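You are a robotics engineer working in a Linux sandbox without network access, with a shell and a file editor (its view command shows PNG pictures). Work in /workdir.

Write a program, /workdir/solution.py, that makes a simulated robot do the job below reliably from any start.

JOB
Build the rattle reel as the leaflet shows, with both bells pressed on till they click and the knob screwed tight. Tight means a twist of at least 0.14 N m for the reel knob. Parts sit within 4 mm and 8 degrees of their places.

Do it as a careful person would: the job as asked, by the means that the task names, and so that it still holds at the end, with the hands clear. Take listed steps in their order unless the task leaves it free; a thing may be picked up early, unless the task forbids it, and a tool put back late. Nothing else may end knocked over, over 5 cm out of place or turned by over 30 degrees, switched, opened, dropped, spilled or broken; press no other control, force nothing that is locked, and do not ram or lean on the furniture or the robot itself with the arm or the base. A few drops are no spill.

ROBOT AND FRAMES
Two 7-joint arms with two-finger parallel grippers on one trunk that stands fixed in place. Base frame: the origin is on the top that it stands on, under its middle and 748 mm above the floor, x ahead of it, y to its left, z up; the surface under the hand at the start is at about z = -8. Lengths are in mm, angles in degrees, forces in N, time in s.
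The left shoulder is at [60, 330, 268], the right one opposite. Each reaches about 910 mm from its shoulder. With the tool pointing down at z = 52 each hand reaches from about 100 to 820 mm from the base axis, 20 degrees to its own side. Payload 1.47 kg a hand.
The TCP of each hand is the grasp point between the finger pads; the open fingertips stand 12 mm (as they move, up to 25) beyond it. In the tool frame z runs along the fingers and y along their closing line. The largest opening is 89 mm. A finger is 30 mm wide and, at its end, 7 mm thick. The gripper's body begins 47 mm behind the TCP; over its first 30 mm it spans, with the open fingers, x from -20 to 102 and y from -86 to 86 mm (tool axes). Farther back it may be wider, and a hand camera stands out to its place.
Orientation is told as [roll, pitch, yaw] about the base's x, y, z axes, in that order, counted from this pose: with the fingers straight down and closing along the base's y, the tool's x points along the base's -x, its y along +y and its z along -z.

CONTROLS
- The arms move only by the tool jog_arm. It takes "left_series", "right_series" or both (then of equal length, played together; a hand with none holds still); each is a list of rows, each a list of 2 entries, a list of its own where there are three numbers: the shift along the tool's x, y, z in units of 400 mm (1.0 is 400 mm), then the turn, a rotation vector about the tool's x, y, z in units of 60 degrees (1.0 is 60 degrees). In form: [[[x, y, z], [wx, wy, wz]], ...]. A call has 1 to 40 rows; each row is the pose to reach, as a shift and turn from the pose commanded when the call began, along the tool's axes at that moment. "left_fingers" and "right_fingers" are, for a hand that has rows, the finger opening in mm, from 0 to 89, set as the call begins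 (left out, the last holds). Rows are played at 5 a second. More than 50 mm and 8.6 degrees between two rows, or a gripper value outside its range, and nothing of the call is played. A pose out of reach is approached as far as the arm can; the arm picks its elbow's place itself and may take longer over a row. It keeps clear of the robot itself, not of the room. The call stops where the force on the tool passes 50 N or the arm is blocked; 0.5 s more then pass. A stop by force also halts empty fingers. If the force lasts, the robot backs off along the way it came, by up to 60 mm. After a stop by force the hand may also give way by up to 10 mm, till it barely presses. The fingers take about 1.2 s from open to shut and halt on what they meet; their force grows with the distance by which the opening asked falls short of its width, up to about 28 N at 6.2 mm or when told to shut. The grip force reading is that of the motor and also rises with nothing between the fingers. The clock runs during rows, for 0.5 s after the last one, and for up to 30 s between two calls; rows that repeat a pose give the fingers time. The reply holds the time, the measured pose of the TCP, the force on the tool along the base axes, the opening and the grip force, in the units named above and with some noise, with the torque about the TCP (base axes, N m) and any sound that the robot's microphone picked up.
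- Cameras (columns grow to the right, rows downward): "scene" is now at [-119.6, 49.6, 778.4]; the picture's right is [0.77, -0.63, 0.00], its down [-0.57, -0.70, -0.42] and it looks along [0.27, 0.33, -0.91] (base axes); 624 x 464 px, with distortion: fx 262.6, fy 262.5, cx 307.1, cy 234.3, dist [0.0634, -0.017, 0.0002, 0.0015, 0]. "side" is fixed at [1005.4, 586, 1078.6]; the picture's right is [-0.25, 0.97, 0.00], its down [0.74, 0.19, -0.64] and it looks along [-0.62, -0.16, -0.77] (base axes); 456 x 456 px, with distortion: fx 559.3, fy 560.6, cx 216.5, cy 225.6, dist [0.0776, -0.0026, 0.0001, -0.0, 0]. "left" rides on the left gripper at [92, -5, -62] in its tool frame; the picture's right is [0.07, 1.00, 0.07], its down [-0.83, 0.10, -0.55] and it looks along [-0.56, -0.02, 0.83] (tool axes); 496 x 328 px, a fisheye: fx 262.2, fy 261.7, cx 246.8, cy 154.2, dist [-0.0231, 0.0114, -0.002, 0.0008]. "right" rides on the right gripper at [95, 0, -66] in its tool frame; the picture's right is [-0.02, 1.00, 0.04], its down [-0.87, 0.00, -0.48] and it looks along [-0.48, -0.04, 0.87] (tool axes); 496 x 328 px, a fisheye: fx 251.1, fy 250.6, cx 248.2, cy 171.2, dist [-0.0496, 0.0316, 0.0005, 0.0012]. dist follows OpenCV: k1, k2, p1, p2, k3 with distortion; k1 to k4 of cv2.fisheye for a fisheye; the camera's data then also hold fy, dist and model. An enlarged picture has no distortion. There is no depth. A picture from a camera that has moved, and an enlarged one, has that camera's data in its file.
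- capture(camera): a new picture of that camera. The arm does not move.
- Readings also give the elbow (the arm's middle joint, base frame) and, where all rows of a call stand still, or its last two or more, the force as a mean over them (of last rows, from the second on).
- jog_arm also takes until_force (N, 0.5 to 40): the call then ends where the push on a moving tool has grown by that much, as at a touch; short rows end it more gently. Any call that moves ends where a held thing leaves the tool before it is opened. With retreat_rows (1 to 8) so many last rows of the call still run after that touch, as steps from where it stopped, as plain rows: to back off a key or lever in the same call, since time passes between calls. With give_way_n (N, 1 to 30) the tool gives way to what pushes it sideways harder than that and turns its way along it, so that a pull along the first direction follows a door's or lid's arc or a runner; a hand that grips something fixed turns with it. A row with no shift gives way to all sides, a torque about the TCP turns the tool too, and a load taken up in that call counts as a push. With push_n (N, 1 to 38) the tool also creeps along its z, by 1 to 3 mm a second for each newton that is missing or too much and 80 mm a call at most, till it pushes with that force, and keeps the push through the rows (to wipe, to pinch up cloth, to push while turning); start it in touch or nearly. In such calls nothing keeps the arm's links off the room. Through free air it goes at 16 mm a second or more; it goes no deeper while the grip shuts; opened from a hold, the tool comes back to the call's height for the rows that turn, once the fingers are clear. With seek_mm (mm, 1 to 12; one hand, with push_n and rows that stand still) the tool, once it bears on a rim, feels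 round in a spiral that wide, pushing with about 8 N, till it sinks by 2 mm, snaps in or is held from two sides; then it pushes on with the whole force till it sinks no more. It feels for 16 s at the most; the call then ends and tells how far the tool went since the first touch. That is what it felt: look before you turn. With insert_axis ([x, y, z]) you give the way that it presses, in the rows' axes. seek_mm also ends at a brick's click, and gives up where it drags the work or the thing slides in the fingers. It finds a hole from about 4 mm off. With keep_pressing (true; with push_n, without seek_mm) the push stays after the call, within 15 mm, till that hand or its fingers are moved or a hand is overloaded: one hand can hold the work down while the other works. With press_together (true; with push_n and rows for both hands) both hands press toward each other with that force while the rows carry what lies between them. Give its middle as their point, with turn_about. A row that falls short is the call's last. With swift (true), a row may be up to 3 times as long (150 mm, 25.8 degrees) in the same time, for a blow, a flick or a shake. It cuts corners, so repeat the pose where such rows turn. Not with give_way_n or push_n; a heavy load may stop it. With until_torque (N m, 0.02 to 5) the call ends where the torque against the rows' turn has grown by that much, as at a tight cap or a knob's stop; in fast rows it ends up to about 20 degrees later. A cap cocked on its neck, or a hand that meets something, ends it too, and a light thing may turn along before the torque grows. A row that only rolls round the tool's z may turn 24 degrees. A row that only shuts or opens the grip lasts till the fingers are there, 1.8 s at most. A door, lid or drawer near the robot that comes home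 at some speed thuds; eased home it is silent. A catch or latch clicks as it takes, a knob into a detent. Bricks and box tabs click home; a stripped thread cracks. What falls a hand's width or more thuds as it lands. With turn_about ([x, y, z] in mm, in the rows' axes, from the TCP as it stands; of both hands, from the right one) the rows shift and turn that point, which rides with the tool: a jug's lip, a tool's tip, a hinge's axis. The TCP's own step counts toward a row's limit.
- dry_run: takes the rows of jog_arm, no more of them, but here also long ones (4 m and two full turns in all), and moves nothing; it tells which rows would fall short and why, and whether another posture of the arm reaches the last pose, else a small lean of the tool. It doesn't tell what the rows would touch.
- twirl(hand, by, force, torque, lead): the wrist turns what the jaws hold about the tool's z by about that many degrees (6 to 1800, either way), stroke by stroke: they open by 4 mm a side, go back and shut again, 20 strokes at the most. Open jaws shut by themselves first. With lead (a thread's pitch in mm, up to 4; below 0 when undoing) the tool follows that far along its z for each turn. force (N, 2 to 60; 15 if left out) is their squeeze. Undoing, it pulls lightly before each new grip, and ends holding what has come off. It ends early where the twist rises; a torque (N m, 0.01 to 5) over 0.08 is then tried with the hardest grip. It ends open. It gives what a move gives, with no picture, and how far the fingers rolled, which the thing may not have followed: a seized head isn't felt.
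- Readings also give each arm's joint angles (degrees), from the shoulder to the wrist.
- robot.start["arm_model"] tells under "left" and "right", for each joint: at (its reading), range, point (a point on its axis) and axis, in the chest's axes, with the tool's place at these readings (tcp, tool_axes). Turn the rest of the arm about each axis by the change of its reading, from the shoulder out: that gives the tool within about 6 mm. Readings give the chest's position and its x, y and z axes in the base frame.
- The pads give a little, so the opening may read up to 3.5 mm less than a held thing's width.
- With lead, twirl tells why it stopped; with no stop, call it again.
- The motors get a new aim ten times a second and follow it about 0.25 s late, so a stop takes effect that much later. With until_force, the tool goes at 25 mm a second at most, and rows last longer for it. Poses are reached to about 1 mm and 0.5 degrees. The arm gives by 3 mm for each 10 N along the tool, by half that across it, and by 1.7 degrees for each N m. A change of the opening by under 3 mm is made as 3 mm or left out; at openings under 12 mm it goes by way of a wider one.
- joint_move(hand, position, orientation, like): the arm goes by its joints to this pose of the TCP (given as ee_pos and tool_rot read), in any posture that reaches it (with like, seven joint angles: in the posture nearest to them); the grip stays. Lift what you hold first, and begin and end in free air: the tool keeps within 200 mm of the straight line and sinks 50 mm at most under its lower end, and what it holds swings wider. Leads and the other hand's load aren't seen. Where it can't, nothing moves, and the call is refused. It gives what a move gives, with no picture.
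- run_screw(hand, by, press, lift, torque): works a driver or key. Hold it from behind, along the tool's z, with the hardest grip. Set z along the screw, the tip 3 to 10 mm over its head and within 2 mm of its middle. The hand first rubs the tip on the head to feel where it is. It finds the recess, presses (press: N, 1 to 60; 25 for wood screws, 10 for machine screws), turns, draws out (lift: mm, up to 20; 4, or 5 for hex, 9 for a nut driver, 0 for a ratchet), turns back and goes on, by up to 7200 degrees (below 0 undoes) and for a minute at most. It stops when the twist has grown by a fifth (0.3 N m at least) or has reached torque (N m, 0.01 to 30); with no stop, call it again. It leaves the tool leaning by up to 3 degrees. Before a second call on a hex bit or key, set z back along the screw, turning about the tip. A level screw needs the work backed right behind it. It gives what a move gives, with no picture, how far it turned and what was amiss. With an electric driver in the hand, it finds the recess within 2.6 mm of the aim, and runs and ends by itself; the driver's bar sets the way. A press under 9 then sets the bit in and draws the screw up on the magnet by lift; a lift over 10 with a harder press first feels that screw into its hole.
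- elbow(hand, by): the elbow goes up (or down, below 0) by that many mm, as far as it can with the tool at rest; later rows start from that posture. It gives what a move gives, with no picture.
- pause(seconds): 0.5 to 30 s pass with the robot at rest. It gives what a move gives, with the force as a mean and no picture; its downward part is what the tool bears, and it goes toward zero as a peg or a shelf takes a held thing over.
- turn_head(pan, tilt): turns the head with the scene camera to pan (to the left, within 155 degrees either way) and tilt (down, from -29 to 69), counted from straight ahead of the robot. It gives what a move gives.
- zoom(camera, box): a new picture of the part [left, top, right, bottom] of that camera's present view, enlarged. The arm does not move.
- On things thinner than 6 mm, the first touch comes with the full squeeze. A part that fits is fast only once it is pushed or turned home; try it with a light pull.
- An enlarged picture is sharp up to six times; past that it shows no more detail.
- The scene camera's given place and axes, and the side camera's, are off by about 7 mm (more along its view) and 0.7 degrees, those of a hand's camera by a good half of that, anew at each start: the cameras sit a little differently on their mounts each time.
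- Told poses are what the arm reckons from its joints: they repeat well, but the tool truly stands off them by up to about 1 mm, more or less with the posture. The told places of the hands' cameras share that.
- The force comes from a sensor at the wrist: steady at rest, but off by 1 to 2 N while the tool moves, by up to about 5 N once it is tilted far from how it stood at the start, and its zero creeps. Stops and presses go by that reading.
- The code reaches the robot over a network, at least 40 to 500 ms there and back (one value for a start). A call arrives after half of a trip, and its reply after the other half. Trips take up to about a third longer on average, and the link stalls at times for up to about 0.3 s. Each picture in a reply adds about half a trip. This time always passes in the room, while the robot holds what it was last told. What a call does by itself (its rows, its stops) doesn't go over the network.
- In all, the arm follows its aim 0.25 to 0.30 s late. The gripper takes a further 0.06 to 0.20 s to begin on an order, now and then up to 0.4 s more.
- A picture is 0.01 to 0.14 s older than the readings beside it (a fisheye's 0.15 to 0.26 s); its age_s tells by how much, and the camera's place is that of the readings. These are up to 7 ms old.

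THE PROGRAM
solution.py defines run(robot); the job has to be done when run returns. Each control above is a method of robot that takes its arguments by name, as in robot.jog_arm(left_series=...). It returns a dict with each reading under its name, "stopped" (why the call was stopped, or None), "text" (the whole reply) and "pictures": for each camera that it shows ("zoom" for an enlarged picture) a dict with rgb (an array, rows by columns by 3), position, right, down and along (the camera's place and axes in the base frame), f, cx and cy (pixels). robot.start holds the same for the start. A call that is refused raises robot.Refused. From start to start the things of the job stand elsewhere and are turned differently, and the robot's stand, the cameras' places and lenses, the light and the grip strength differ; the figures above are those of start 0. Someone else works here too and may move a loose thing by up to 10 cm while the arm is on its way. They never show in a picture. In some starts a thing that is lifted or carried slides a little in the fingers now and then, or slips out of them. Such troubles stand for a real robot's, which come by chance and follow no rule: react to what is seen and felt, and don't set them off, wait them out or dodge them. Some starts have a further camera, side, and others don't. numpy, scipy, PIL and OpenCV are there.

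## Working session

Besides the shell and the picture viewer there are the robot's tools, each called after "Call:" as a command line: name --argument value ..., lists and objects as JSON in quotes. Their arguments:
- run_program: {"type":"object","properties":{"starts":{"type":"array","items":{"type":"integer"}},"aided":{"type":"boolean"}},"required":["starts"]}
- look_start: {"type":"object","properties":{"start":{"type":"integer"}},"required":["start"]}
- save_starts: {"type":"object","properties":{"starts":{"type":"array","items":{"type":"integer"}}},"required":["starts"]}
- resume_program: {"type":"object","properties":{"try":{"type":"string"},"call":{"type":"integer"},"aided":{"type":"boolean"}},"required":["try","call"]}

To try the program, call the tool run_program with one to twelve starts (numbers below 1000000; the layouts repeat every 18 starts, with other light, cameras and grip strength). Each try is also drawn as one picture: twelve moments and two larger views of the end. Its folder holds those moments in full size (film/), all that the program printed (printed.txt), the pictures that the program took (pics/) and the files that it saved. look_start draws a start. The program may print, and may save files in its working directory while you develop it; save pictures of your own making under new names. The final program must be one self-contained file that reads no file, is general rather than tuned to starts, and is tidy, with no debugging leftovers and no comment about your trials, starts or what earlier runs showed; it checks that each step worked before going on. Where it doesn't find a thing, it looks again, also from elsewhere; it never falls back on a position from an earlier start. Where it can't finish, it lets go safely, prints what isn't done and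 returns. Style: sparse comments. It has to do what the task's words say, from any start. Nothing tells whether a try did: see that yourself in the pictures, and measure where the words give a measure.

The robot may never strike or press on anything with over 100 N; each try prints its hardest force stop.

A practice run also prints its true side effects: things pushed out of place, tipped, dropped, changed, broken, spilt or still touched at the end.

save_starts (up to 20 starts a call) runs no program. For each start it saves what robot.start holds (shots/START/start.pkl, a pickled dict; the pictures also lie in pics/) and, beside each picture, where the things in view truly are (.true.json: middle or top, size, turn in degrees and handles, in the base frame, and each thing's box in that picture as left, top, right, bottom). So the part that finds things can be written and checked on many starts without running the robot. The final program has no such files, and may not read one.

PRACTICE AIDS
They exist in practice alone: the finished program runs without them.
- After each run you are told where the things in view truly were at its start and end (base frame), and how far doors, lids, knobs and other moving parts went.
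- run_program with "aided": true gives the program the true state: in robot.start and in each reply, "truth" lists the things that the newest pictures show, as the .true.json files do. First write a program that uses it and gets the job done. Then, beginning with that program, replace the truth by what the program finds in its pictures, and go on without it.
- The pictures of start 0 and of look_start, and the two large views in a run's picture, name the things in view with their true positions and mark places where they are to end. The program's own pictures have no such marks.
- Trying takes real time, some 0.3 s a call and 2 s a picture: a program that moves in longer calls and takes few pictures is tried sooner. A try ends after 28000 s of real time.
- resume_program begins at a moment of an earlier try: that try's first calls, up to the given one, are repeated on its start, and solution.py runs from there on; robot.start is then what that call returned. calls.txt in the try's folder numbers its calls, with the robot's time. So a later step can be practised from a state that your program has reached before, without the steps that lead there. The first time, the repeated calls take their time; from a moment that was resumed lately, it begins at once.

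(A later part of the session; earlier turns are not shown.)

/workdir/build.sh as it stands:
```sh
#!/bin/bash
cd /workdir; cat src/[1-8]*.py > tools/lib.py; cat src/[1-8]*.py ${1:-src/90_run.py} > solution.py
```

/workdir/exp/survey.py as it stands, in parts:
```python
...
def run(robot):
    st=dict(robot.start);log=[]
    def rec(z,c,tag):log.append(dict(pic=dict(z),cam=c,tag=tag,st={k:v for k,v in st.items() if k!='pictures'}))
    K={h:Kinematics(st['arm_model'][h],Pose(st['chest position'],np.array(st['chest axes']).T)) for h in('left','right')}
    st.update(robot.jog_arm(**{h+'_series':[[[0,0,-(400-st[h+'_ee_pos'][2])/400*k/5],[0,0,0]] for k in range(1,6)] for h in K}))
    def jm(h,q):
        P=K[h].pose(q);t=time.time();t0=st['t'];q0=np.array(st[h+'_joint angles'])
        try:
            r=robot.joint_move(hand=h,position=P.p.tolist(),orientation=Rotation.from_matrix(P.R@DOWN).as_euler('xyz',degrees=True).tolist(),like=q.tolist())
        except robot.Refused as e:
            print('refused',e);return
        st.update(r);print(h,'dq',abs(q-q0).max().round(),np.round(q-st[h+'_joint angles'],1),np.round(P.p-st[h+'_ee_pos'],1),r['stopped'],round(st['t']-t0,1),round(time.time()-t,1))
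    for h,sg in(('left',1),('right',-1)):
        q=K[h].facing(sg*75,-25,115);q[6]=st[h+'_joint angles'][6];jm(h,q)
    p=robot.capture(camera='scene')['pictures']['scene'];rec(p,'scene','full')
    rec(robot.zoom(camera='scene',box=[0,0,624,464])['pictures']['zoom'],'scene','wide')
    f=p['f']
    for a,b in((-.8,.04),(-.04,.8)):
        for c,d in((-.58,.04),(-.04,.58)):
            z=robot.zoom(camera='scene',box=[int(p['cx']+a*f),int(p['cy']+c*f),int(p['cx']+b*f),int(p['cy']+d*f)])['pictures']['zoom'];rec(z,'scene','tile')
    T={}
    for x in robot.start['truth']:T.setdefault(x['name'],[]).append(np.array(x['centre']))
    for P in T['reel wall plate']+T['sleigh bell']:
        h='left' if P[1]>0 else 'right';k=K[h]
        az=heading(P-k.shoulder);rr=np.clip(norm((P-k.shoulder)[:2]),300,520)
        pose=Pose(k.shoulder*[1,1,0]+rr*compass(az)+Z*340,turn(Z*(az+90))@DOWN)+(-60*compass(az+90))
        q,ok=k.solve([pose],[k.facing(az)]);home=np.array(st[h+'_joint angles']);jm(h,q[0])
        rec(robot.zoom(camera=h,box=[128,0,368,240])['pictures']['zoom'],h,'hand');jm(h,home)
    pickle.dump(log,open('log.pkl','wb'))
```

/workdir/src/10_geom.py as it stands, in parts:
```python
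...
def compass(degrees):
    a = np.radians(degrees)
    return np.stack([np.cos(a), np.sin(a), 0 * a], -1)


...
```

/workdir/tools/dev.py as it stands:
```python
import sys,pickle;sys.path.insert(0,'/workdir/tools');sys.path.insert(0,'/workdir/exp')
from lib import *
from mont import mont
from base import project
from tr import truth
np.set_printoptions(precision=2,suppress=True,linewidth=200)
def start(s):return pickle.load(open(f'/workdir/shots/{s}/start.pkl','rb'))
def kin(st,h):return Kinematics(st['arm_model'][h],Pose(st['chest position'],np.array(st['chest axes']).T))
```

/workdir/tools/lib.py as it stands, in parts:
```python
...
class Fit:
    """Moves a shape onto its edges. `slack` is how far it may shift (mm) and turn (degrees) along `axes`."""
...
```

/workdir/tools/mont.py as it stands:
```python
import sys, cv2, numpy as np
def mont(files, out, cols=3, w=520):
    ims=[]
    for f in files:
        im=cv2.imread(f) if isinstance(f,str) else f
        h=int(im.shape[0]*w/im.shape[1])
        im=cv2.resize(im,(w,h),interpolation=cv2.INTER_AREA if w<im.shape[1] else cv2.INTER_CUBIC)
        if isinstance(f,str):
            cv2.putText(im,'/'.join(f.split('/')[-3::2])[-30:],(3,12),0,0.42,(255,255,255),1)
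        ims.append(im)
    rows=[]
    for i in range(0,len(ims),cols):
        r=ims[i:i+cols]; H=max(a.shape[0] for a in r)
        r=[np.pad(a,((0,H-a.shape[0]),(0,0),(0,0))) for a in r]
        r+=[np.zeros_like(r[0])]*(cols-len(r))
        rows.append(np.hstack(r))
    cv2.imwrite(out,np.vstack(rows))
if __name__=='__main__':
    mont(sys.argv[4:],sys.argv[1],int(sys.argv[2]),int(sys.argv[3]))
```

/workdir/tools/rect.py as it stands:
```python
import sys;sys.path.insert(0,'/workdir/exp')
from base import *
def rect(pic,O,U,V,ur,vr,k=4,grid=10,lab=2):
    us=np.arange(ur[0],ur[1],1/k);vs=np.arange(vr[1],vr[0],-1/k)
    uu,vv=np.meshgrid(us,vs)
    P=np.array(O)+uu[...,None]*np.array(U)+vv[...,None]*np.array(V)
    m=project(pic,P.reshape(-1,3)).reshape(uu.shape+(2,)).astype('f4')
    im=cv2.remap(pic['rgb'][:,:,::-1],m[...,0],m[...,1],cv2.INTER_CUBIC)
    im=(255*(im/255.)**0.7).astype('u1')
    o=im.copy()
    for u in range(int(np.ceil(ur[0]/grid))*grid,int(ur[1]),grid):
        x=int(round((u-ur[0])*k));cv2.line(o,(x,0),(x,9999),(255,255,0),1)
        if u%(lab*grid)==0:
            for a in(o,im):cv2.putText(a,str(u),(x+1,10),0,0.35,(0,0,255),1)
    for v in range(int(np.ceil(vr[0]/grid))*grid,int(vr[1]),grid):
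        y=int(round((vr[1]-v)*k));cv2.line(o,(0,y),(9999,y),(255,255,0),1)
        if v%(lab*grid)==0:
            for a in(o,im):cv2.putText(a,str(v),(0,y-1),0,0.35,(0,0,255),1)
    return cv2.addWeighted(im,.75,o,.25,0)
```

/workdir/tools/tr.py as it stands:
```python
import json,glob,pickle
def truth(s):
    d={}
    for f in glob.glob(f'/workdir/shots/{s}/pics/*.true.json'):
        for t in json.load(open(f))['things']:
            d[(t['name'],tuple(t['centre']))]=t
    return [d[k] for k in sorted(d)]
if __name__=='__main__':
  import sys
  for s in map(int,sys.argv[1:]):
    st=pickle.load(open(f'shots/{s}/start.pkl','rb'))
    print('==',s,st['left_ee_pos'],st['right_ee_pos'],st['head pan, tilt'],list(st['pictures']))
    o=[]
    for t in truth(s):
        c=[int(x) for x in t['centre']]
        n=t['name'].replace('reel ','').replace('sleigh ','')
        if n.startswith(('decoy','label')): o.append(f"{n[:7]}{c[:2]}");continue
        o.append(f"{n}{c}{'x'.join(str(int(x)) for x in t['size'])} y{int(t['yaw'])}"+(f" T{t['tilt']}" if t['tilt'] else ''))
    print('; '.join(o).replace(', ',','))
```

View /workdir/tmp/a.png

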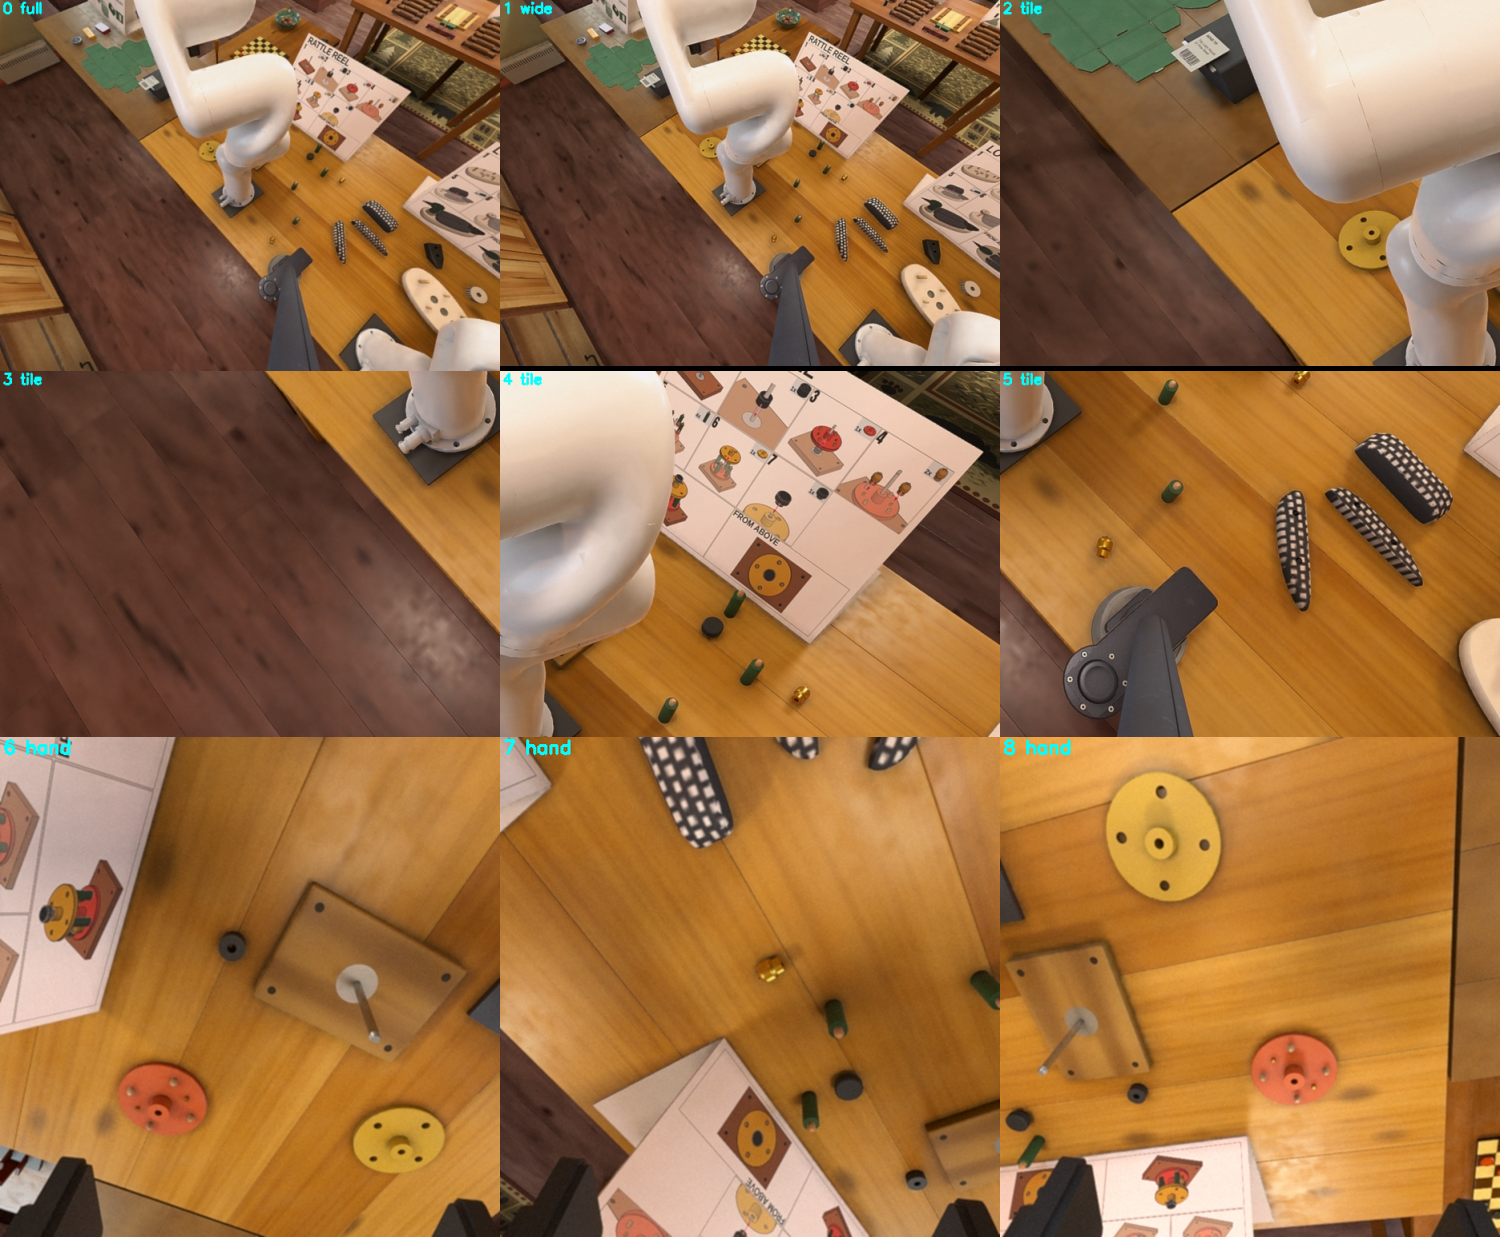

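```bash
cd /workdir; sed -i 's/facing(sg\*75,-25,115)/facing(sg*95,-10,100)/; s/st.update(r);print(h,.*/st.update(r)/; s/((-.58,.04),(-.04,.58))/((-.66,-.04),(-.12,.5))/' exp/survey.py; ./build.sh exp/survey.py
```

```text
(no output)
```

Call:
run_program --starts '[3,5,6,7,8,9,11,12,13,15,16,17]' --aided true

```text
start 3: the program ran to its end; ended at 32 s after 18 calls; force stops 0; side effects: none; picture: runs/006_start3/film.png
truly, at the start (base frame, mm): reel wall plate middle [267.0, 55.0, 54.0], turned -24.0 degrees; axle spacer middle [88.0, -51.0, 0.0], turned -63.0 degrees; pegged disc middle [282.0, 227.0, 8.0], turned -73.0 degrees; reel rung middle [107.0, -230.0, 23.0], turned 66.0 degrees; reel rung middle [440.0, -214.0, 23.0], turned 9.0 degrees; reel rung middle [350.0, -91.0, 23.0], turned -138.0 degrees; reel rung middle [224.0, -95.0, 23.0], turned -54.0 degrees; cover disc middle [440.0, 393.0, 6.0], turned -68.0 degrees; sleigh bell middle [457.0, 85.0, 3.0], turned -16.0 degrees; sleigh bell middle [157.0, 285.0, 3.0], turned -38.0 degrees; reel knob middle [62.0, -150.0, 3.0], turned -23.0 degrees; reel leaflet middle [594.0, 63.0, 121.0], turned -91.0 degrees; decoy back middle [377.0, -348.0, 14.0], turned -109.0 degrees; decoy wing middle [258.0, -358.0, 6.0], turned -126.0 degrees; decoy wing middle [197.0, -329.0, 6.0], turned -122.0 degrees
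truly, at the end (base frame, mm): reel wall plate middle [267.0, 55.0, 54.0], turned -24.0 degrees; axle spacer middle [88.0, -51.0, 0.0], turned -63.0 degrees; pegged disc middle [282.0, 227.0, 8.0], turned -73.0 degrees; reel rung middle [107.0, -230.0, 23.0], turned 66.0 degrees; reel rung middle [440.0, -214.0, 23.0], turned 9.0 degrees; reel rung middle [350.0, -91.0, 23.0], turned -138.0 degrees; reel rung middle [224.0, -95.0, 23.0], turned -54.0 degrees; cover disc middle [440.0, 393.0, 6.0], turned -68.0 degrees; sleigh bell middle [457.0, 85.0, 3.0], turned -16.0 degrees; sleigh bell middle [157.0, 285.0, 3.0], turned -38.0 degrees; reel knob middle [62.0, -150.0, 3.0], turned -23.0 degrees; label feeder middle [187.0, 796.0, 30.0], turned -55.0 degrees; mailer right inner wall middle [79.0, 885.0, -5.0], turned to -0.0 degrees (shut 90.0, open 0.0); mailer right wall top middle [79.0, 916.0, -5.0], turned to -0.0 degrees (shut 90.0, open 0.0)
truly, parts that move: mailer right inner wall turns from 90 (shut) to 0 (open) degrees: -0 at the start, -0 to -0 on the way, -0 at the end; mailer right wall top turns from 90 (shut) to 0 (open) degrees: -0 at the start, -0 to -0 on the way, -0 at the end

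start 5: the program ran to its end; ended at 45 s after 18 calls; force stops 0; side effects: none; picture: runs/006_start5/film.png
truly, at the start (base frame, mm): reel wall plate middle [258.0, 57.0, 61.0], turned -93.0 degrees; axle spacer middle [448.0, -202.0, 5.0], turned -95.0 degrees; pegged disc middle [301.0, 373.0, 13.0], turned -60.0 degrees; reel rung middle [423.0, -34.0, 28.0], turned -79.0 degrees; reel rung middle [63.0, -176.0, 28.0], turned 126.0 degrees; reel rung middle [251.0, -94.0, 28.0], turned 0.0 degrees; reel rung middle [353.0, 68.0, 28.0], turned 129.0 degrees; cover disc middle [36.0, 146.0, 11.0], turned 127.0 degrees; sleigh bell middle [311.0, 225.0, 8.0], turned -107.0 degrees; sleigh bell middle [393.0, -97.0, 8.0], turned 116.0 degrees; reel knob middle [154.0, 42.0, 8.0], turned 3.0 degrees; reel leaflet middle [574.0, 96.0, 128.0], turned -91.0 degrees
truly, at the end (base frame, mm): reel wall plate middle [258.0, 57.0, 61.0], turned -93.0 degrees; axle spacer middle [448.0, -202.0, 5.0], turned -95.0 degrees; pegged disc middle [301.0, 373.0, 13.0], turned -60.0 degrees; reel rung middle [423.0, -34.0, 28.0], turned -79.0 degrees; reel rung middle [63.0, -176.0, 28.0], turned 126.0 degrees; reel rung middle [251.0, -94.0, 28.0], turned 0.0 degrees; reel rung middle [353.0, 68.0, 28.0], turned 129.0 degrees; cover disc middle [36.0, 146.0, 11.0], turned 127.0 degrees; sleigh bell middle [311.0, 225.0, 8.0], turned -107.0 degrees; sleigh bell middle [393.0, -97.0, 8.0], turned 116.0 degrees; reel knob middle [154.0, 42.0, 8.0], turned 3.0 degrees; label feeder middle [175.0, 752.0, 34.0], turned -70.0 degrees; mailer right inner wall middle [47.0, 870.0, 0.0], turned to -0.0 degrees (shut 90.0, open 0.0); mailer right wall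 top middle [47.0, 902.0, 0.0], turned to -0.0 degrees (shut 90.0, open 0.0); decoy hull middle [184.0, -610.0, 36.0], turned -79.0 degrees; mailer right outer wall middle [47.0, 934.0, 0.0], turned to -0.0 degrees (shut 90.0, open 0.0)
truly, parts that move: mailer right inner wall turns from 90 (shut) to 0 (open) degrees: -0 at the start, -0 to -0 on the way, -0 at the end; mailer right outer wall turns from 90 (shut) to 0 (open) degrees: -0 at the start, -0 to -0 on the way, -0 at the end; mailer right wall top turns from 90 (shut) to 0 (open) degrees: -0 at the start, -0 to -0 on the way, -0 at the end

start 6: the program ran to its end; ended at 43 s after 18 calls; force stops 0; side effects: none; picture: runs/006_start6/film.png
truly, at the start (base frame, mm): reel wall plate middle [255.0, -117.0, 58.0], turned 177.0 degrees; axle spacer middle [247.0, -201.0, 5.0], turned -23.0 degrees; pegged disc middle [415.0, 45.0, 13.0], turned 42.0 degrees; reel rung middle [416.0, -48.0, 27.0], turned -98.0 degrees; reel rung middle [113.0, -78.0, 27.0], turned 8.0 degrees; reel rung middle [369.0, -126.0, 27.0], turned -95.0 degrees; reel rung middle [465.0, -63.0, 27.0], turned 11.0 degrees; cover disc middle [493.0, 236.0, 11.0], turned -153.0 degrees; sleigh bell middle [306.0, -2.0, 8.0], turned 149.0 degrees; sleigh bell middle [425.0, -100.0, 8.0], turned -52.0 degrees; reel knob middle [81.0, -175.0, 8.0], turned 162.0 degrees; reel leaflet middle [603.0, -118.0, 128.0], turned -98.0 degrees; decoy wing middle [336.0, -446.0, 11.0], turned -136.0 degrees; decoy wing middle [186.0, -477.0, 11.0], turned -95.0 degrees
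truly, at the end (base frame, mm): reel wall plate middle [255.0, -117.0, 58.0], turned 177.0 degrees; axle spacer middle [247.0, -201.0, 5.0], turned -23.0 degrees; pegged disc middle [415.0, 45.0, 13.0], turned 42.0 degrees; reel rung middle [416.0, -48.0, 27.0], turned -98.0 degrees; reel rung middle [113.0, -78.0, 27.0], turned 8.0 degrees; reel rung middle [369.0, -126.0, 27.0], turned -95.0 degrees; reel rung middle [465.0, -63.0, 27.0], turned 11.0 degrees; cover disc middle [493.0, 236.0, 11.0], turned -153.0 degrees; sleigh bell middle [306.0, -2.0, 8.0], turned 149.0 degrees; sleigh bell middle [425.0, -100.0, 8.0], turned -52.0 degrees; reel knob middle [81.0, -175.0, 8.0], turned 162.0 degrees; mailer right front ear middle [89.0, 841.0, 0.0], turned to -0.0 degrees (shut 90.0, open 0.0); decoy hull middle [198.0, -701.0, 37.0], turned -61.0 degrees; mailer right inner wall middle [161.0, 760.0, 0.0], turned to -0.0 degrees (shut 90.0, open 0.0); mailer right wall top middle [164.0, 792.0, 0.0], turned to -0.0 degrees (shut 90.0, open 0.0); mailer right outer wall middle [167.0, 824.0, 0.0], turned to -0.0 degrees (shut 90.0, open 0.0)
truly, parts that move: mailer right front ear turns from 90 (shut) to 0 (open) degrees: -0 at the start, -0 to -0 on the way, -0 at the end; mailer right inner wall turns from 90 (shut) to 0 (open) degrees: -0 at the start, -0 to -0 on the way, -0 at the end; mailer right wall top turns from 90 (shut) to 0 (open) degrees: -0 at the start, -0 to -0 on the way, -0 at the end; mailer right outer wall turns from 90 (shut) to 0 (open) degrees: -0 at the start, -0 to -0 on the way, -0 at the end

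start 7: the program ran to its end; ended at 37 s after 18 calls; force stops 0; side effects: none; picture: runs/006_start7/film.png
truly, at the start (base frame, mm): reel wall plate middle [263.0, -63.0, 51.0], turned -75.0 degrees; axle spacer middle [396.0, -135.0, -1.0], turned 33.0 degrees; pegged disc middle [121.0, 204.0, 6.0], turned -82.0 degrees; reel rung middle [103.0, 99.0, 20.0], turned 44.0 degrees; reel rung middle [324.0, -201.0, 20.0], turned 21.0 degrees; reel rung middle [460.0, 81.0, 20.0], turned -41.0 degrees; reel rung middle [218.0, -273.0, 20.0], turned 143.0 degrees; cover disc middle [316.0, 325.0, 4.0], turned -92.0 degrees; sleigh bell middle [443.0, -79.0, 2.0], turned 96.0 degrees; sleigh bell middle [391.0, 213.0, 2.0], turned -147.0 degrees; reel knob middle [372.0, 67.0, 2.0], turned 149.0 degrees; reel leaflet middle [598.0, -37.0, 127.0], turned -93.0 degrees; decoy back middle [371.0, -461.0, 14.0], turned -114.0 degrees; decoy wing middle [279.0, -458.0, 4.0], turned -90.0 degrees
truly, at the end (base frame, mm): reel wall plate middle [263.0, -63.0, 51.0], turned -75.0 degrees; axle spacer middle [396.0, -135.0, -1.0], turned 33.0 degrees; pegged disc middle [121.0, 204.0, 6.0], turned -82.0 degrees; reel rung middle [103.0, 99.0, 20.0], turned 44.0 degrees; reel rung middle [324.0, -201.0, 20.0], turned 21.0 degrees; reel rung middle [460.0, 81.0, 20.0], turned -41.0 degrees; reel rung middle [218.0, -273.0, 20.0], turned 143.0 degrees; cover disc middle [316.0, 325.0, 4.0], turned -92.0 degrees; sleigh bell middle [443.0, -79.0, 2.0], turned 96.0 degrees; sleigh bell middle [391.0, 213.0, 2.0], turned -147.0 degrees; reel knob middle [372.0, 67.0, 2.0], turned 149.0 degrees; mailer right inner wall middle [95.0, 791.0,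 -6.0], turned to -0.0 degrees (shut 90.0, open 0.0); mailer right wall top middle [96.0, 823.0, -6.0], turned to -0.0 degrees (shut 90.0, open 0.0); mailer right front ear middle [19.0, 868.0, -6.0], turned to -0.0 degrees (shut 90.0, open 0.0); label feeder middle [209.0, 672.0, 28.0], turned -97.0 degrees; mailer right outer wall middle [97.0, 855.0, -6.0], turned to -0.0 degrees (shut 90.0, open 0.0)
truly, parts that move: mailer right inner wall turns from 90 (shut) to 0 (open) degrees: -0 at the start, -0 to -0 on the way, -0 at the end; mailer right wall top turns from 90 (shut) to 0 (open) degrees: -0 at the start, -0 to -0 on the way, -0 at the end; mailer right front ear turns from 90 (shut) to 0 (open) degrees: -0 at the start, -0 to -0 on the way, -0 at the end; mailer right outer wall turns from 90 (shut) to 0 (open) degrees: -0 at the start, -0 to -0 on the way, -0 at the end

start 8: the program ran to its end; ended at 38 s after 18 calls; force stops 0; side effects: none; picture: runs/006_start8/film.png
truly, at the start (base frame, mm): reel wall plate middle [259.0, -40.0, 57.0], turned -147.0 degrees; axle spacer middle [263.0, -143.0, 4.0], turned -15.0 degrees; pegged disc middle [115.0, 135.0, 11.0], turned 122.0 degrees; reel rung middle [206.0, -194.0, 26.0], turned 83.0 degrees; reel rung middle [395.0, -166.0, 26.0], turned 49.0 degrees; reel rung middle [392.0, -58.0, 26.0], turned 27.0 degrees; reel rung middle [362.0, -214.0, 26.0], turned 100.0 degrees; cover disc middle [327.0, 204.0, 9.0], turned -44.0 degrees; sleigh bell middle [327.0, 332.0, 7.0], turned 44.0 degrees; sleigh bell middle [419.0, -1.0, 7.0], turned -41.0 degrees; reel knob middle [487.0, -155.0, 7.0], turned 160.0 degrees; reel leaflet middle [591.0, 92.0, 125.0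], turned -96.0 degrees; decoy back middle [436.0, -438.0, 21.0], turned -134.0 degrees; decoy wing middle [308.0, -378.0, 10.0], turned -101.0 degrees; decoy wing middle [208.0, -360.0, 10.0], turned -95.0 degrees
truly, at the end (base frame, mm): reel wall plate middle [259.0, -40.0, 57.0], turned -147.0 degrees; axle spacer middle [263.0, -143.0, 4.0], turned -15.0 degrees; pegged disc middle [115.0, 135.0, 11.0], turned 122.0 degrees; reel rung middle [206.0, -194.0, 26.0], turned 83.0 degrees; reel rung middle [395.0, -166.0, 26.0], turned 49.0 degrees; reel rung middle [392.0, -58.0, 26.0], turned 27.0 degrees; reel rung middle [362.0, -214.0, 26.0], turned 100.0 degrees; cover disc middle [327.0, 204.0, 9.0], turned -44.0 degrees; sleigh bell middle [327.0, 332.0, 7.0], turned 44.0 degrees; sleigh bell middle [419.0, -1.0, 7.0], turned -41.0 degrees; reel knob middle [487.0, -155.0, 7.0], turned 160.0 degrees; label feeder middle [164.0, 734.0, 33.0], turned -123.0 degrees; mailer right inner wall middle [89.0, 842.0, -1.0], turned to -0.0 degrees (shut 90.0, open 0.0); mailer right wall top middle [90.0, 873.0, -1.0], turned to -0.0 degrees (shut 90.0, open 0.0); mailer right front ear middle [11.0, 917.0, -1.0], turned to -0.0 degrees (shut 90.0, open 0.0); mailer right outer wall middle [90.0, 906.0, -1.0], turned to -0.0 degrees (shut 90.0, open 0.0)
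truly, parts that move: mailer right inner wall turns from 90 (shut) to 0 (open) degrees: -0 at the start, -0 to -0 on the way, -0 at the end; mailer right wall top turns from 90 (shut) to 0 (open) degrees: -0 at the start, -0 to -0 on the way, -0 at the end; mailer right front ear turns from 90 (shut) to 0 (open) degrees: -0 at the start, -0 to -0 on the way, -0 at the end; mailer right outer wall turns from 90 (shut) to 0 (open) degrees: -0 at the start, -0 to -0 on the way, -0 at the end

start 9: the program ran to its end; ended at 41 s after 18 calls; force stops 0; side effects: none; picture: runs/006_start9/film.png
truly, at the start (base frame, mm): reel wall plate middle [280.0, 254.0, 54.0], turned 172.0 degrees; axle spacer middle [282.0, 114.0, -1.0], turned 154.0 degrees; pegged disc middle [348.0, 595.0, 7.0], turned 109.0 degrees; reel rung middle [198.0, -4.0, 22.0], turned 41.0 degrees; reel rung middle [412.0, 207.0, 22.0], turned 59.0 degrees; reel rung middle [255.0, 58.0, 22.0], turned 159.0 degrees; reel rung middle [351.0, 339.0, 22.0], turned 37.0 degrees; cover disc middle [248.0, 425.0, 5.0], turned -61.0 degrees; sleigh bell middle [191.0, 93.0, 3.0], turned 174.0 degrees; sleigh bell middle [286.0, 27.0, 3.0], turned -15.0 degrees; reel knob middle [457.0, 260.0, 3.0], turned -85.0 degrees; reel leaflet middle [605.0, 213.0, 133.0], turned -97.0 degrees; decoy wing middle [298.0, -191.0, 4.0], turned -90.0 degrees; decoy back middle [358.0, -257.0, 16.0], turned -95.0 degrees
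truly, at the end (base frame, mm): reel wall plate middle [280.0, 254.0, 54.0], turned 172.0 degrees; axle spacer middle [282.0, 114.0, -1.0], turned 154.0 degrees; pegged disc middle [348.0, 595.0, 7.0], turned 109.0 degrees; reel rung middle [198.0, -4.0, 22.0], turned 41.0 degrees; reel rung middle [412.0, 207.0, 22.0], turned 59.0 degrees; reel rung middle [255.0, 58.0, 22.0], turned 159.0 degrees; reel rung middle [351.0, 339.0, 22.0], turned 37.0 degrees; cover disc middle [248.0, 425.0, 5.0], turned -61.0 degrees; sleigh bell middle [191.0, 93.0, 3.0], turned 174.0 degrees; sleigh bell middle [286.0, 27.0, 3.0], turned -15.0 degrees; reel knob middle [457.0, 260.0, 3.0], turned -85.0 degrees

start 11: the program ran to its end; ended at 32 s after 18 calls; force stops 0; side effects: none; picture: runs/006_start11/film.png
truly, at the start (base frame, mm): reel wall plate middle [231.0, 280.0, 52.0], turned -90.0 degrees; axle spacer middle [273.0, 425.0, -2.0], turned 84.0 degrees; pegged disc middle [456.0, 629.0, 6.0], turned 11.0 degrees; reel rung middle [151.0, 414.0, 21.0], turned 167.0 degrees; reel rung middle [393.0, 216.0, 21.0], turned -171.0 degrees; reel rung middle [87.0, 137.0, 21.0], turned 75.0 degrees; reel rung middle [71.0, 223.0, 21.0], turned -50.0 degrees; cover disc middle [118.0, 658.0, 4.0], turned -171.0 degrees; sleigh bell middle [366.0, 295.0, 2.0], turned -127.0 degrees; sleigh bell middle [334.0, 456.0, 2.0], turned -92.0 degrees; reel knob middle [184.0, 451.0, 2.0], turned 87.0 degrees; decoy back middle [413.0, -58.0, 16.0], turned -107.0 degrees; decoy wing middle [318.0, -7.0, 4.0], turned -103.0 degrees; reel leaflet middle [573.0, 281.0, 117.0], turned -82.0 degrees; decoy wing middle [217.0, -46.0, 4.0], turned -95.0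 degrees
truly, at the end (base frame, mm): reel wall plate middle [231.0, 280.0, 52.0], turned -90.0 degrees; axle spacer middle [273.0, 425.0, -2.0], turned 84.0 degrees; pegged disc middle [456.0, 629.0, 6.0], turned 11.0 degrees; reel rung middle [151.0, 414.0, 21.0], turned 167.0 degrees; reel rung middle [393.0, 216.0, 21.0], turned -171.0 degrees; reel rung middle [87.0, 137.0, 21.0], turned 75.0 degrees; reel rung middle [71.0, 223.0, 21.0], turned -50.0 degrees; cover disc middle [118.0, 658.0, 4.0], turned -171.0 degrees; sleigh bell middle [366.0, 295.0, 2.0], turned -127.0 degrees; sleigh bell middle [334.0, 456.0, 2.0], turned -92.0 degrees; reel knob middle [184.0, 451.0, 2.0], turned 87.0 degrees

start 12: the program ran to its end; ended at 43 s after 18 calls; force stops 0; side effects: none; picture: runs/006_start12/film.png
truly, at the start (base frame, mm): reel wall plate middle [226.0, -36.0, 53.0], turned -39.0 degrees; axle spacer middle [428.0, -126.0, -2.0], turned 75.0 degrees; pegged disc middle [211.0, 251.0, 6.0], turned 65.0 degrees; reel rung middle [454.0, -203.0, 21.0], turned 17.0 degrees; reel rung middle [251.0, -329.0, 21.0], turned 54.0 degrees; reel rung middle [482.0, -258.0, 21.0], turned -117.0 degrees; reel rung middle [146.0, -225.0, 21.0], turned -5.0 degrees; cover disc middle [473.0, 273.0, 4.0], turned -165.0 degrees; sleigh bell middle [390.0, -111.0, 1.0], turned -132.0 degrees; sleigh bell middle [364.0, -30.0, 1.0], turned -49.0 degrees; reel knob middle [272.0, 95.0, 1.0], turned -66.0 degrees; reel leaflet middle [615.0, -44.0, 122.0], turned -87.0 degrees; decoy wing middle [349.0, -398.0, 3.0], turned -78.0 degrees; decoy wing middle [279.0, -486.0, 3.0], turned -92.0 degrees; decoy back middle [464.0, -506.0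, 14.0], turned -130.0 degrees
truly, at the end (base frame, mm): reel wall plate middle [226.0, -36.0, 53.0], turned -39.0 degrees; axle spacer middle [428.0, -126.0, -2.0], turned 75.0 degrees; pegged disc middle [211.0, 251.0, 6.0], turned 65.0 degrees; reel rung middle [454.0, -203.0, 21.0], turned 17.0 degrees; reel rung middle [251.0, -329.0, 21.0], turned 54.0 degrees; reel rung middle [482.0, -258.0, 21.0], turned -117.0 degrees; reel rung middle [146.0, -225.0, 21.0], turned -5.0 degrees; cover disc middle [473.0, 273.0, 4.0], turned -165.0 degrees; sleigh bell middle [390.0, -111.0, 1.0], turned -132.0 degrees; sleigh bell middle [364.0, -30.0, 1.0], turned -49.0 degrees; reel knob middle [272.0, 95.0, 1.0], turned -66.0 degrees; mailer right inner wall middle [61.0, 761.0, -7.0], turned to -0.0 degrees (shut 90.0, open 0.0); mailer right wall top middle [60.0, 792.0, -7.0], turned to -0.0 degrees (shut 90.0, open 0.0); label feeder middle [181.0, 664.0, 28.0], turned -81.0 degrees; mailer right outer wall middle [59.0, 825.0, -7.0], turned to -0.0 degrees (shut 90.0, open 0.0); mailer right front ear middle [-20.0, 832.0, -7.0], turned to -0.0 degrees (shut 90.0, open 0.0)
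truly, parts that move: mailer right inner wall turns from 90 (shut) to 0 (open) degrees: -0 at the start, -0 to -0 on the way, -0 at the end; mailer right wall top turns from 90 (shut) to 0 (open) degrees: -0 at the start, -0 to -0 on the way, -0 at the end; mailer right outer wall turns from 90 (shut) to 0 (open) degrees: -0 at the start, -0 to -0 on the way, -0 at the end; mailer right front ear turns from 90 (shut) to 0 (open) degrees: -0 at the start, -0 to -0 on the way, -0 at the end

start 13: the program ran to its end; ended at 46 s after 18 calls; force stops 0; side effects: none; picture: runs/006_start13/film.png
truly, at the start (base frame, mm): reel wall plate middle [292.0, -4.0, 60.0], turned -90.0 degrees; axle spacer middle [149.0, -7.0, 6.0], turned 44.0 degrees; pegged disc middle [87.0, 188.0, 14.0], turned -174.0 degrees; reel rung middle [304.0, -270.0, 29.0], turned -86.0 degrees; reel rung middle [70.0, -101.0, 29.0], turned 163.0 degrees; reel rung middle [260.0, -165.0, 29.0], turned -53.0 degrees; reel rung middle [134.0, -212.0, 29.0], turned 109.0 degrees; cover disc middle [395.0, 220.0, 12.0], turned 44.0 degrees; sleigh bell middle [200.0, -110.0, 10.0], turned -60.0 degrees; sleigh bell middle [328.0, -111.0, 10.0], turned -171.0 degrees; reel knob middle [388.0, -67.0, 9.0], turned 16.0 degrees; reel leaflet middle [561.0, -93.0, 138.0], turned -77.0 degrees; decoy wing middle [365.0, -454.0, 12.0], turned -81.0 degrees; decoy wing middle [253.0, -436.0, 12.0], turned -63.0 degrees; decoy back middle [475.0, -513.0, 24.0], turned -64.0 degrees
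truly, at the end (base frame, mm): reel wall plate middle [292.0, -4.0, 60.0], turned -90.0 degrees; axle spacer middle [149.0, -7.0, 6.0], turned 44.0 degrees; pegged disc middle [87.0, 188.0, 14.0], turned -174.0 degrees; reel rung middle [304.0, -270.0, 29.0], turned -86.0 degrees; reel rung middle [70.0, -101.0, 29.0], turned 163.0 degrees; reel rung middle [260.0, -165.0, 29.0], turned -53.0 degrees; reel rung middle [134.0, -212.0, 29.0], turned 109.0 degrees; cover disc middle [395.0, 220.0, 12.0], turned 44.0 degrees; sleigh bell middle [200.0, -110.0, 10.0], turned -60.0 degrees; sleigh bell middle [328.0, -111.0, 10.0], turned -171.0 degrees; reel knob middle [388.0, -67.0, 9.0], turned 16.0 degrees; mailer right inner wall middle [-18.0, 728.0, 1.0], turned to -0.0 degrees (shut 90.0, open 0.0); mailer right back ear middle [52.0, 810.0, 1.0], turned to 0.0 degrees (shut 90.0, open 0.0); label feeder middle [67.0, 560.0, 37.0], turned -103.0 degrees; mailer right lid wing middle [131.0, 829.0, 1.0], turned to 0.0 degrees (shut 90.0, open 0.0); mailer back wall middle [41.0, 922.0, 1.0], turned to -0.0 degrees (shut 90.0, open 0.0)
truly, parts that move: mailer right inner wall turns from 90 (shut) to 0 (open) degrees: -0 at the start, -0 to -0 on the way, -0 at the end; mailer right back ear turns from 90 (shut) to 0 (open) degrees: 0 at the start, 0 to 0 on the way, 0 at the end; mailer right lid wing turns from 90 (shut) to 0 (open) degrees: 0 at the start, 0 to 0 on the way, 0 at the end; mailer back wall turns from 90 (shut) to 0 (open) degrees: -0 at the start, -0 to -0 on the way, -0 at the end

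start 15: the program ran to its end; ended at 39 s after 18 calls; force stops 0; side effects: none; picture: runs/006_start15/film.png
truly, at the start (base frame, mm): reel wall plate middle [248.0, -8.0, 53.0], turned -89.0 degrees; axle spacer middle [343.0, 40.0, 0.0], turned 132.0 degrees; pegged disc middle [95.0, 200.0, 7.0], turned -28.0 degrees; reel rung middle [443.0, -183.0, 22.0], turned 56.0 degrees; reel rung middle [430.0, -108.0, 22.0], turned -36.0 degrees; reel rung middle [122.0, -62.0, 22.0], turned -19.0 degrees; reel rung middle [382.0, -10.0, 22.0], turned 118.0 degrees; cover disc middle [386.0, 248.0, 5.0], turned -21.0 degrees; sleigh bell middle [292.0, 101.0, 3.0], turned -36.0 degrees; sleigh bell middle [167.0, -179.0, 3.0], turned 64.0 degrees; reel knob middle [393.0, 75.0, 3.0], turned 164.0 degrees; reel leaflet middle [588.0, -80.0, 127.0], turned -91.0 degrees
truly, at the end (base frame, mm): reel wall plate middle [248.0, -8.0, 53.0], turned -89.0 degrees; axle spacer middle [343.0, 40.0, 0.0], turned 132.0 degrees; pegged disc middle [95.0, 200.0, 7.0], turned -28.0 degrees; reel rung middle [443.0, -183.0, 22.0], turned 56.0 degrees; reel rung middle [430.0, -108.0, 22.0], turned -36.0 degrees; reel rung middle [122.0, -62.0, 22.0], turned -19.0 degrees; reel rung middle [382.0, -10.0, 22.0], turned 118.0 degrees; cover disc middle [386.0, 248.0, 5.0], turned -21.0 degrees; sleigh bell middle [292.0, 101.0, 3.0], turned -36.0 degrees; sleigh bell middle [167.0, -179.0, 3.0], turned 64.0 degrees; reel knob middle [393.0, 75.0, 3.0], turned 164.0 degrees; decoy hull middle [185.0, -714.0, 33.0], turned -48.0 degrees; mailer right inner wall middle [130.0, 805.0, -5.0], turned to -0.0 degrees (shut 90.0, open 0.0); mailer right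 front ear middle [57.0, 884.0, -5.0], turned to -0.0 degrees (shut 90.0, open 0.0); mailer right wall top middle [133.0, 837.0, -5.0], turned to -0.0 degrees (shut 90.0, open 0.0); mailer right outer wall middle [135.0, 869.0, -5.0], turned to -0.0 degrees (shut 90.0, open 0.0)
truly, parts that move: mailer right inner wall turns from 90 (shut) to 0 (open) degrees: -0 at the start, -0 to -0 on the way, -0 at the end; mailer right front ear turns from 90 (shut) to 0 (open) degrees: -0 at the start, -0 to -0 on the way, -0 at the end; mailer right wall top turns from 90 (shut) to 0 (open) degrees: -0 at the start, -0 to -0 on the way, -0 at the end; mailer right outer wall turns from 90 (shut) to 0 (open) degrees: -0 at the start, -0 to -0 on the way, -0 at the end

start 16: the program ran to its end; ended at 40 s after 18 calls; force stops 0; side effects: none; picture: runs/006_start16/film.png
truly, at the start (base frame, mm): reel wall plate middle [174.0, -71.0, 54.0], turned -56.0 degrees; axle spacer middle [441.0, -86.0, 2.0], turned -23.0 degrees; pegged disc middle [437.0, 235.0, 9.0], turned -36.0 degrees; reel rung middle [345.0, 1.0, 24.0], turned 165.0 degrees; reel rung middle [397.0, -184.0, 24.0], turned -114.0 degrees; reel rung middle [316.0, -182.0, 24.0], turned -150.0 degrees; reel rung middle [281.0, -262.0, 24.0], turned 44.0 degrees; cover disc middle [240.0, 210.0, 8.0], turned 23.0 degrees; sleigh bell middle [335.0, -286.0, 5.0], turned -162.0 degrees; sleigh bell middle [447.0, 14.0, 5.0], turned -92.0 degrees; reel knob middle [393.0, -120.0, 5.0], turned 123.0 degrees; decoy wing middle [367.0, -425.0, 8.0], turned -81.0 degrees; reel leaflet middle [611.0, -71.0, 122.0], turned -87.0 degrees; decoy wing middle [253.0, -438.0, 8.0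], turned -131.0 degrees; decoy back middle [514.0, -531.0, 19.0], turned -137.0 degrees; decoy tail middle [473.0, -660.0, 8.0], turned -74.0 degrees
truly, at the end (base frame, mm): reel wall plate middle [174.0, -71.0, 54.0], turned -56.0 degrees; axle spacer middle [441.0, -86.0, 2.0], turned -23.0 degrees; pegged disc middle [437.0, 235.0, 9.0], turned -36.0 degrees; reel rung middle [345.0, 1.0, 24.0], turned 165.0 degrees; reel rung middle [397.0, -184.0, 24.0], turned -114.0 degrees; reel rung middle [316.0, -182.0, 24.0], turned -150.0 degrees; reel rung middle [281.0, -262.0, 24.0], turned 44.0 degrees; cover disc middle [240.0, 210.0, 8.0], turned 23.0 degrees; sleigh bell middle [335.0, -286.0, 5.0], turned -162.0 degrees; sleigh bell middle [447.0, 14.0, 5.0], turned -92.0 degrees; reel knob middle [393.0, -120.0, 5.0], turned 123.0 degrees; mailer right inner wall middle [29.0, 752.0, -3.0], turned to -0.0 degrees (shut 90.0, open 0.0); mailer right wall top middle [26.0, 783.0, -3.0], turned to -0.0 degrees (shut 90.0, open 0.0); mailer right outer wall middle [23.0, 815.0, -3.0], turned to -0.0 degrees (shut 90.0, open 0.0); mailer right front ear middle [-56.0, 818.0, -3.0], turned to -0.0 degrees (shut 90.0, open 0.0); mailer right back ear middle [101.0, 832.0, -3.0], turned to 0.0 degrees (shut 90.0, open 0.0)
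truly, parts that move: mailer right inner wall turns from 90 (shut) to 0 (open) degrees: -0 at the start, -0 to -0 on the way, -0 at the end; mailer right wall top turns from 90 (shut) to 0 (open) degrees: -0 at the start, -0 to -0 on the way, -0 at the end; mailer right outer wall turns from 90 (shut) to 0 (open) degrees: -0 at the start, -0 to -0 on the way, -0 at the end; mailer right front ear turns from 90 (shut) to 0 (open) degrees: -0 at the start, -0 to -0 on the way, -0 at the end; mailer right back ear turns from 90 (shut) to 0 (open) degrees: 0 at the start, 0 to 0 on the way, 0 at the end

start 17: the program ran to its end; ended at 36 s after 18 calls; force stops 0; side effects: none; picture: runs/006_start17/film.png
truly, at the start (base frame, mm): reel wall plate middle [413.0, 5.0, 58.0], turned -171.0 degrees; axle spacer middle [404.0, -167.0, 5.0], turned -121.0 degrees; pegged disc middle [179.0, 38.0, 13.0], turned 12.0 degrees; reel rung middle [427.0, 91.0, 27.0], turned 53.0 degrees; reel rung middle [579.0, 4.0, 27.0], turned -157.0 degrees; reel rung middle [636.0, 257.0, 27.0], turned -165.0 degrees; reel rung middle [513.0, 118.0, 27.0], turned -143.0 degrees; cover disc middle [149.0, -168.0, 11.0], turned -167.0 degrees; sleigh bell middle [638.0, 23.0, 8.0], turned 107.0 degrees; sleigh bell middle [588.0, 81.0, 8.0], turned 56.0 degrees; reel knob middle [430.0, 162.0, 8.0], turned 54.0 degrees; reel leaflet middle [401.0, 340.0, 123.0], turned 7.0 degrees
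truly, at the end (base frame, mm): reel wall plate middle [413.0, 5.0, 58.0], turned -171.0 degrees; axle spacer middle [404.0, -167.0, 5.0], turned -121.0 degrees; pegged disc middle [179.0, 38.0, 13.0], turned 12.0 degrees; reel rung middle [427.0, 91.0, 27.0], turned 53.0 degrees; reel rung middle [579.0, 4.0, 27.0], turned -157.0 degrees; reel rung middle [636.0, 257.0, 27.0], turned -165.0 degrees; reel rung middle [513.0, 118.0, 27.0], turned -143.0 degrees; cover disc middle [149.0, -168.0, 11.0], turned -167.0 degrees; sleigh bell middle [638.0, 23.0, 8.0], turned 107.0 degrees; sleigh bell middle [588.0, 81.0, 8.0], turned 56.0 degrees; reel knob middle [430.0, 162.0, 8.0], turned 54.0 degrees
```

```bash
cd /workdir; python - <<'E'
import sys,glob;sys.path.insert(0,'/workdir/tools')
from dev import *
from rect import rect
ims=[];w=[]
for d in sorted(glob.glob('runs/00[56]_start*')):
    s=int(d.split('start')[1]);L=pickle.load(open(d+'/log.pkl','rb'))
    t=[x for x in truth(s) if x['name']=='reel leaflet'][0];k=t['size'][0]/431
    u=compass(t['yaw']);b=compass(t['yaw']+90);O=np.array(t['centre'])-b*99*k;O[2]=t['foot_top_z'][0]
    a=np.radians(60)
    im=rect(L[0]['pic'],O,u*k,(b*np.cos(a)+Z*np.sin(a))*k,(-240,240),(-20,340),k=.7,grid=1000)
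    ims.append(im);w.append(L[1]['pic']['rgb'][:,:,::-1].copy())
for s in (2,10,14):
    t=[x for x in truth(s) if x['name']=='reel leaflet'][0];k=t['size'][0]/431
    u=compass(t['yaw']);b=compass(t['yaw']+90);O=np.array(t['centre'])-b*99*k;O[2]=t['foot_top_z'][0]
    ims.append(rect(start(s)['pictures']['scene'],O,u*k,(b*np.cos(a)+Z*np.sin(a))*k,(-240,240),(-20,340),k=.7,grid=1000))
mont(ims,'tmp/a.png',6,290);mont(w,'tmp/b.png',5,360)
E
```

```text
(no output)
```

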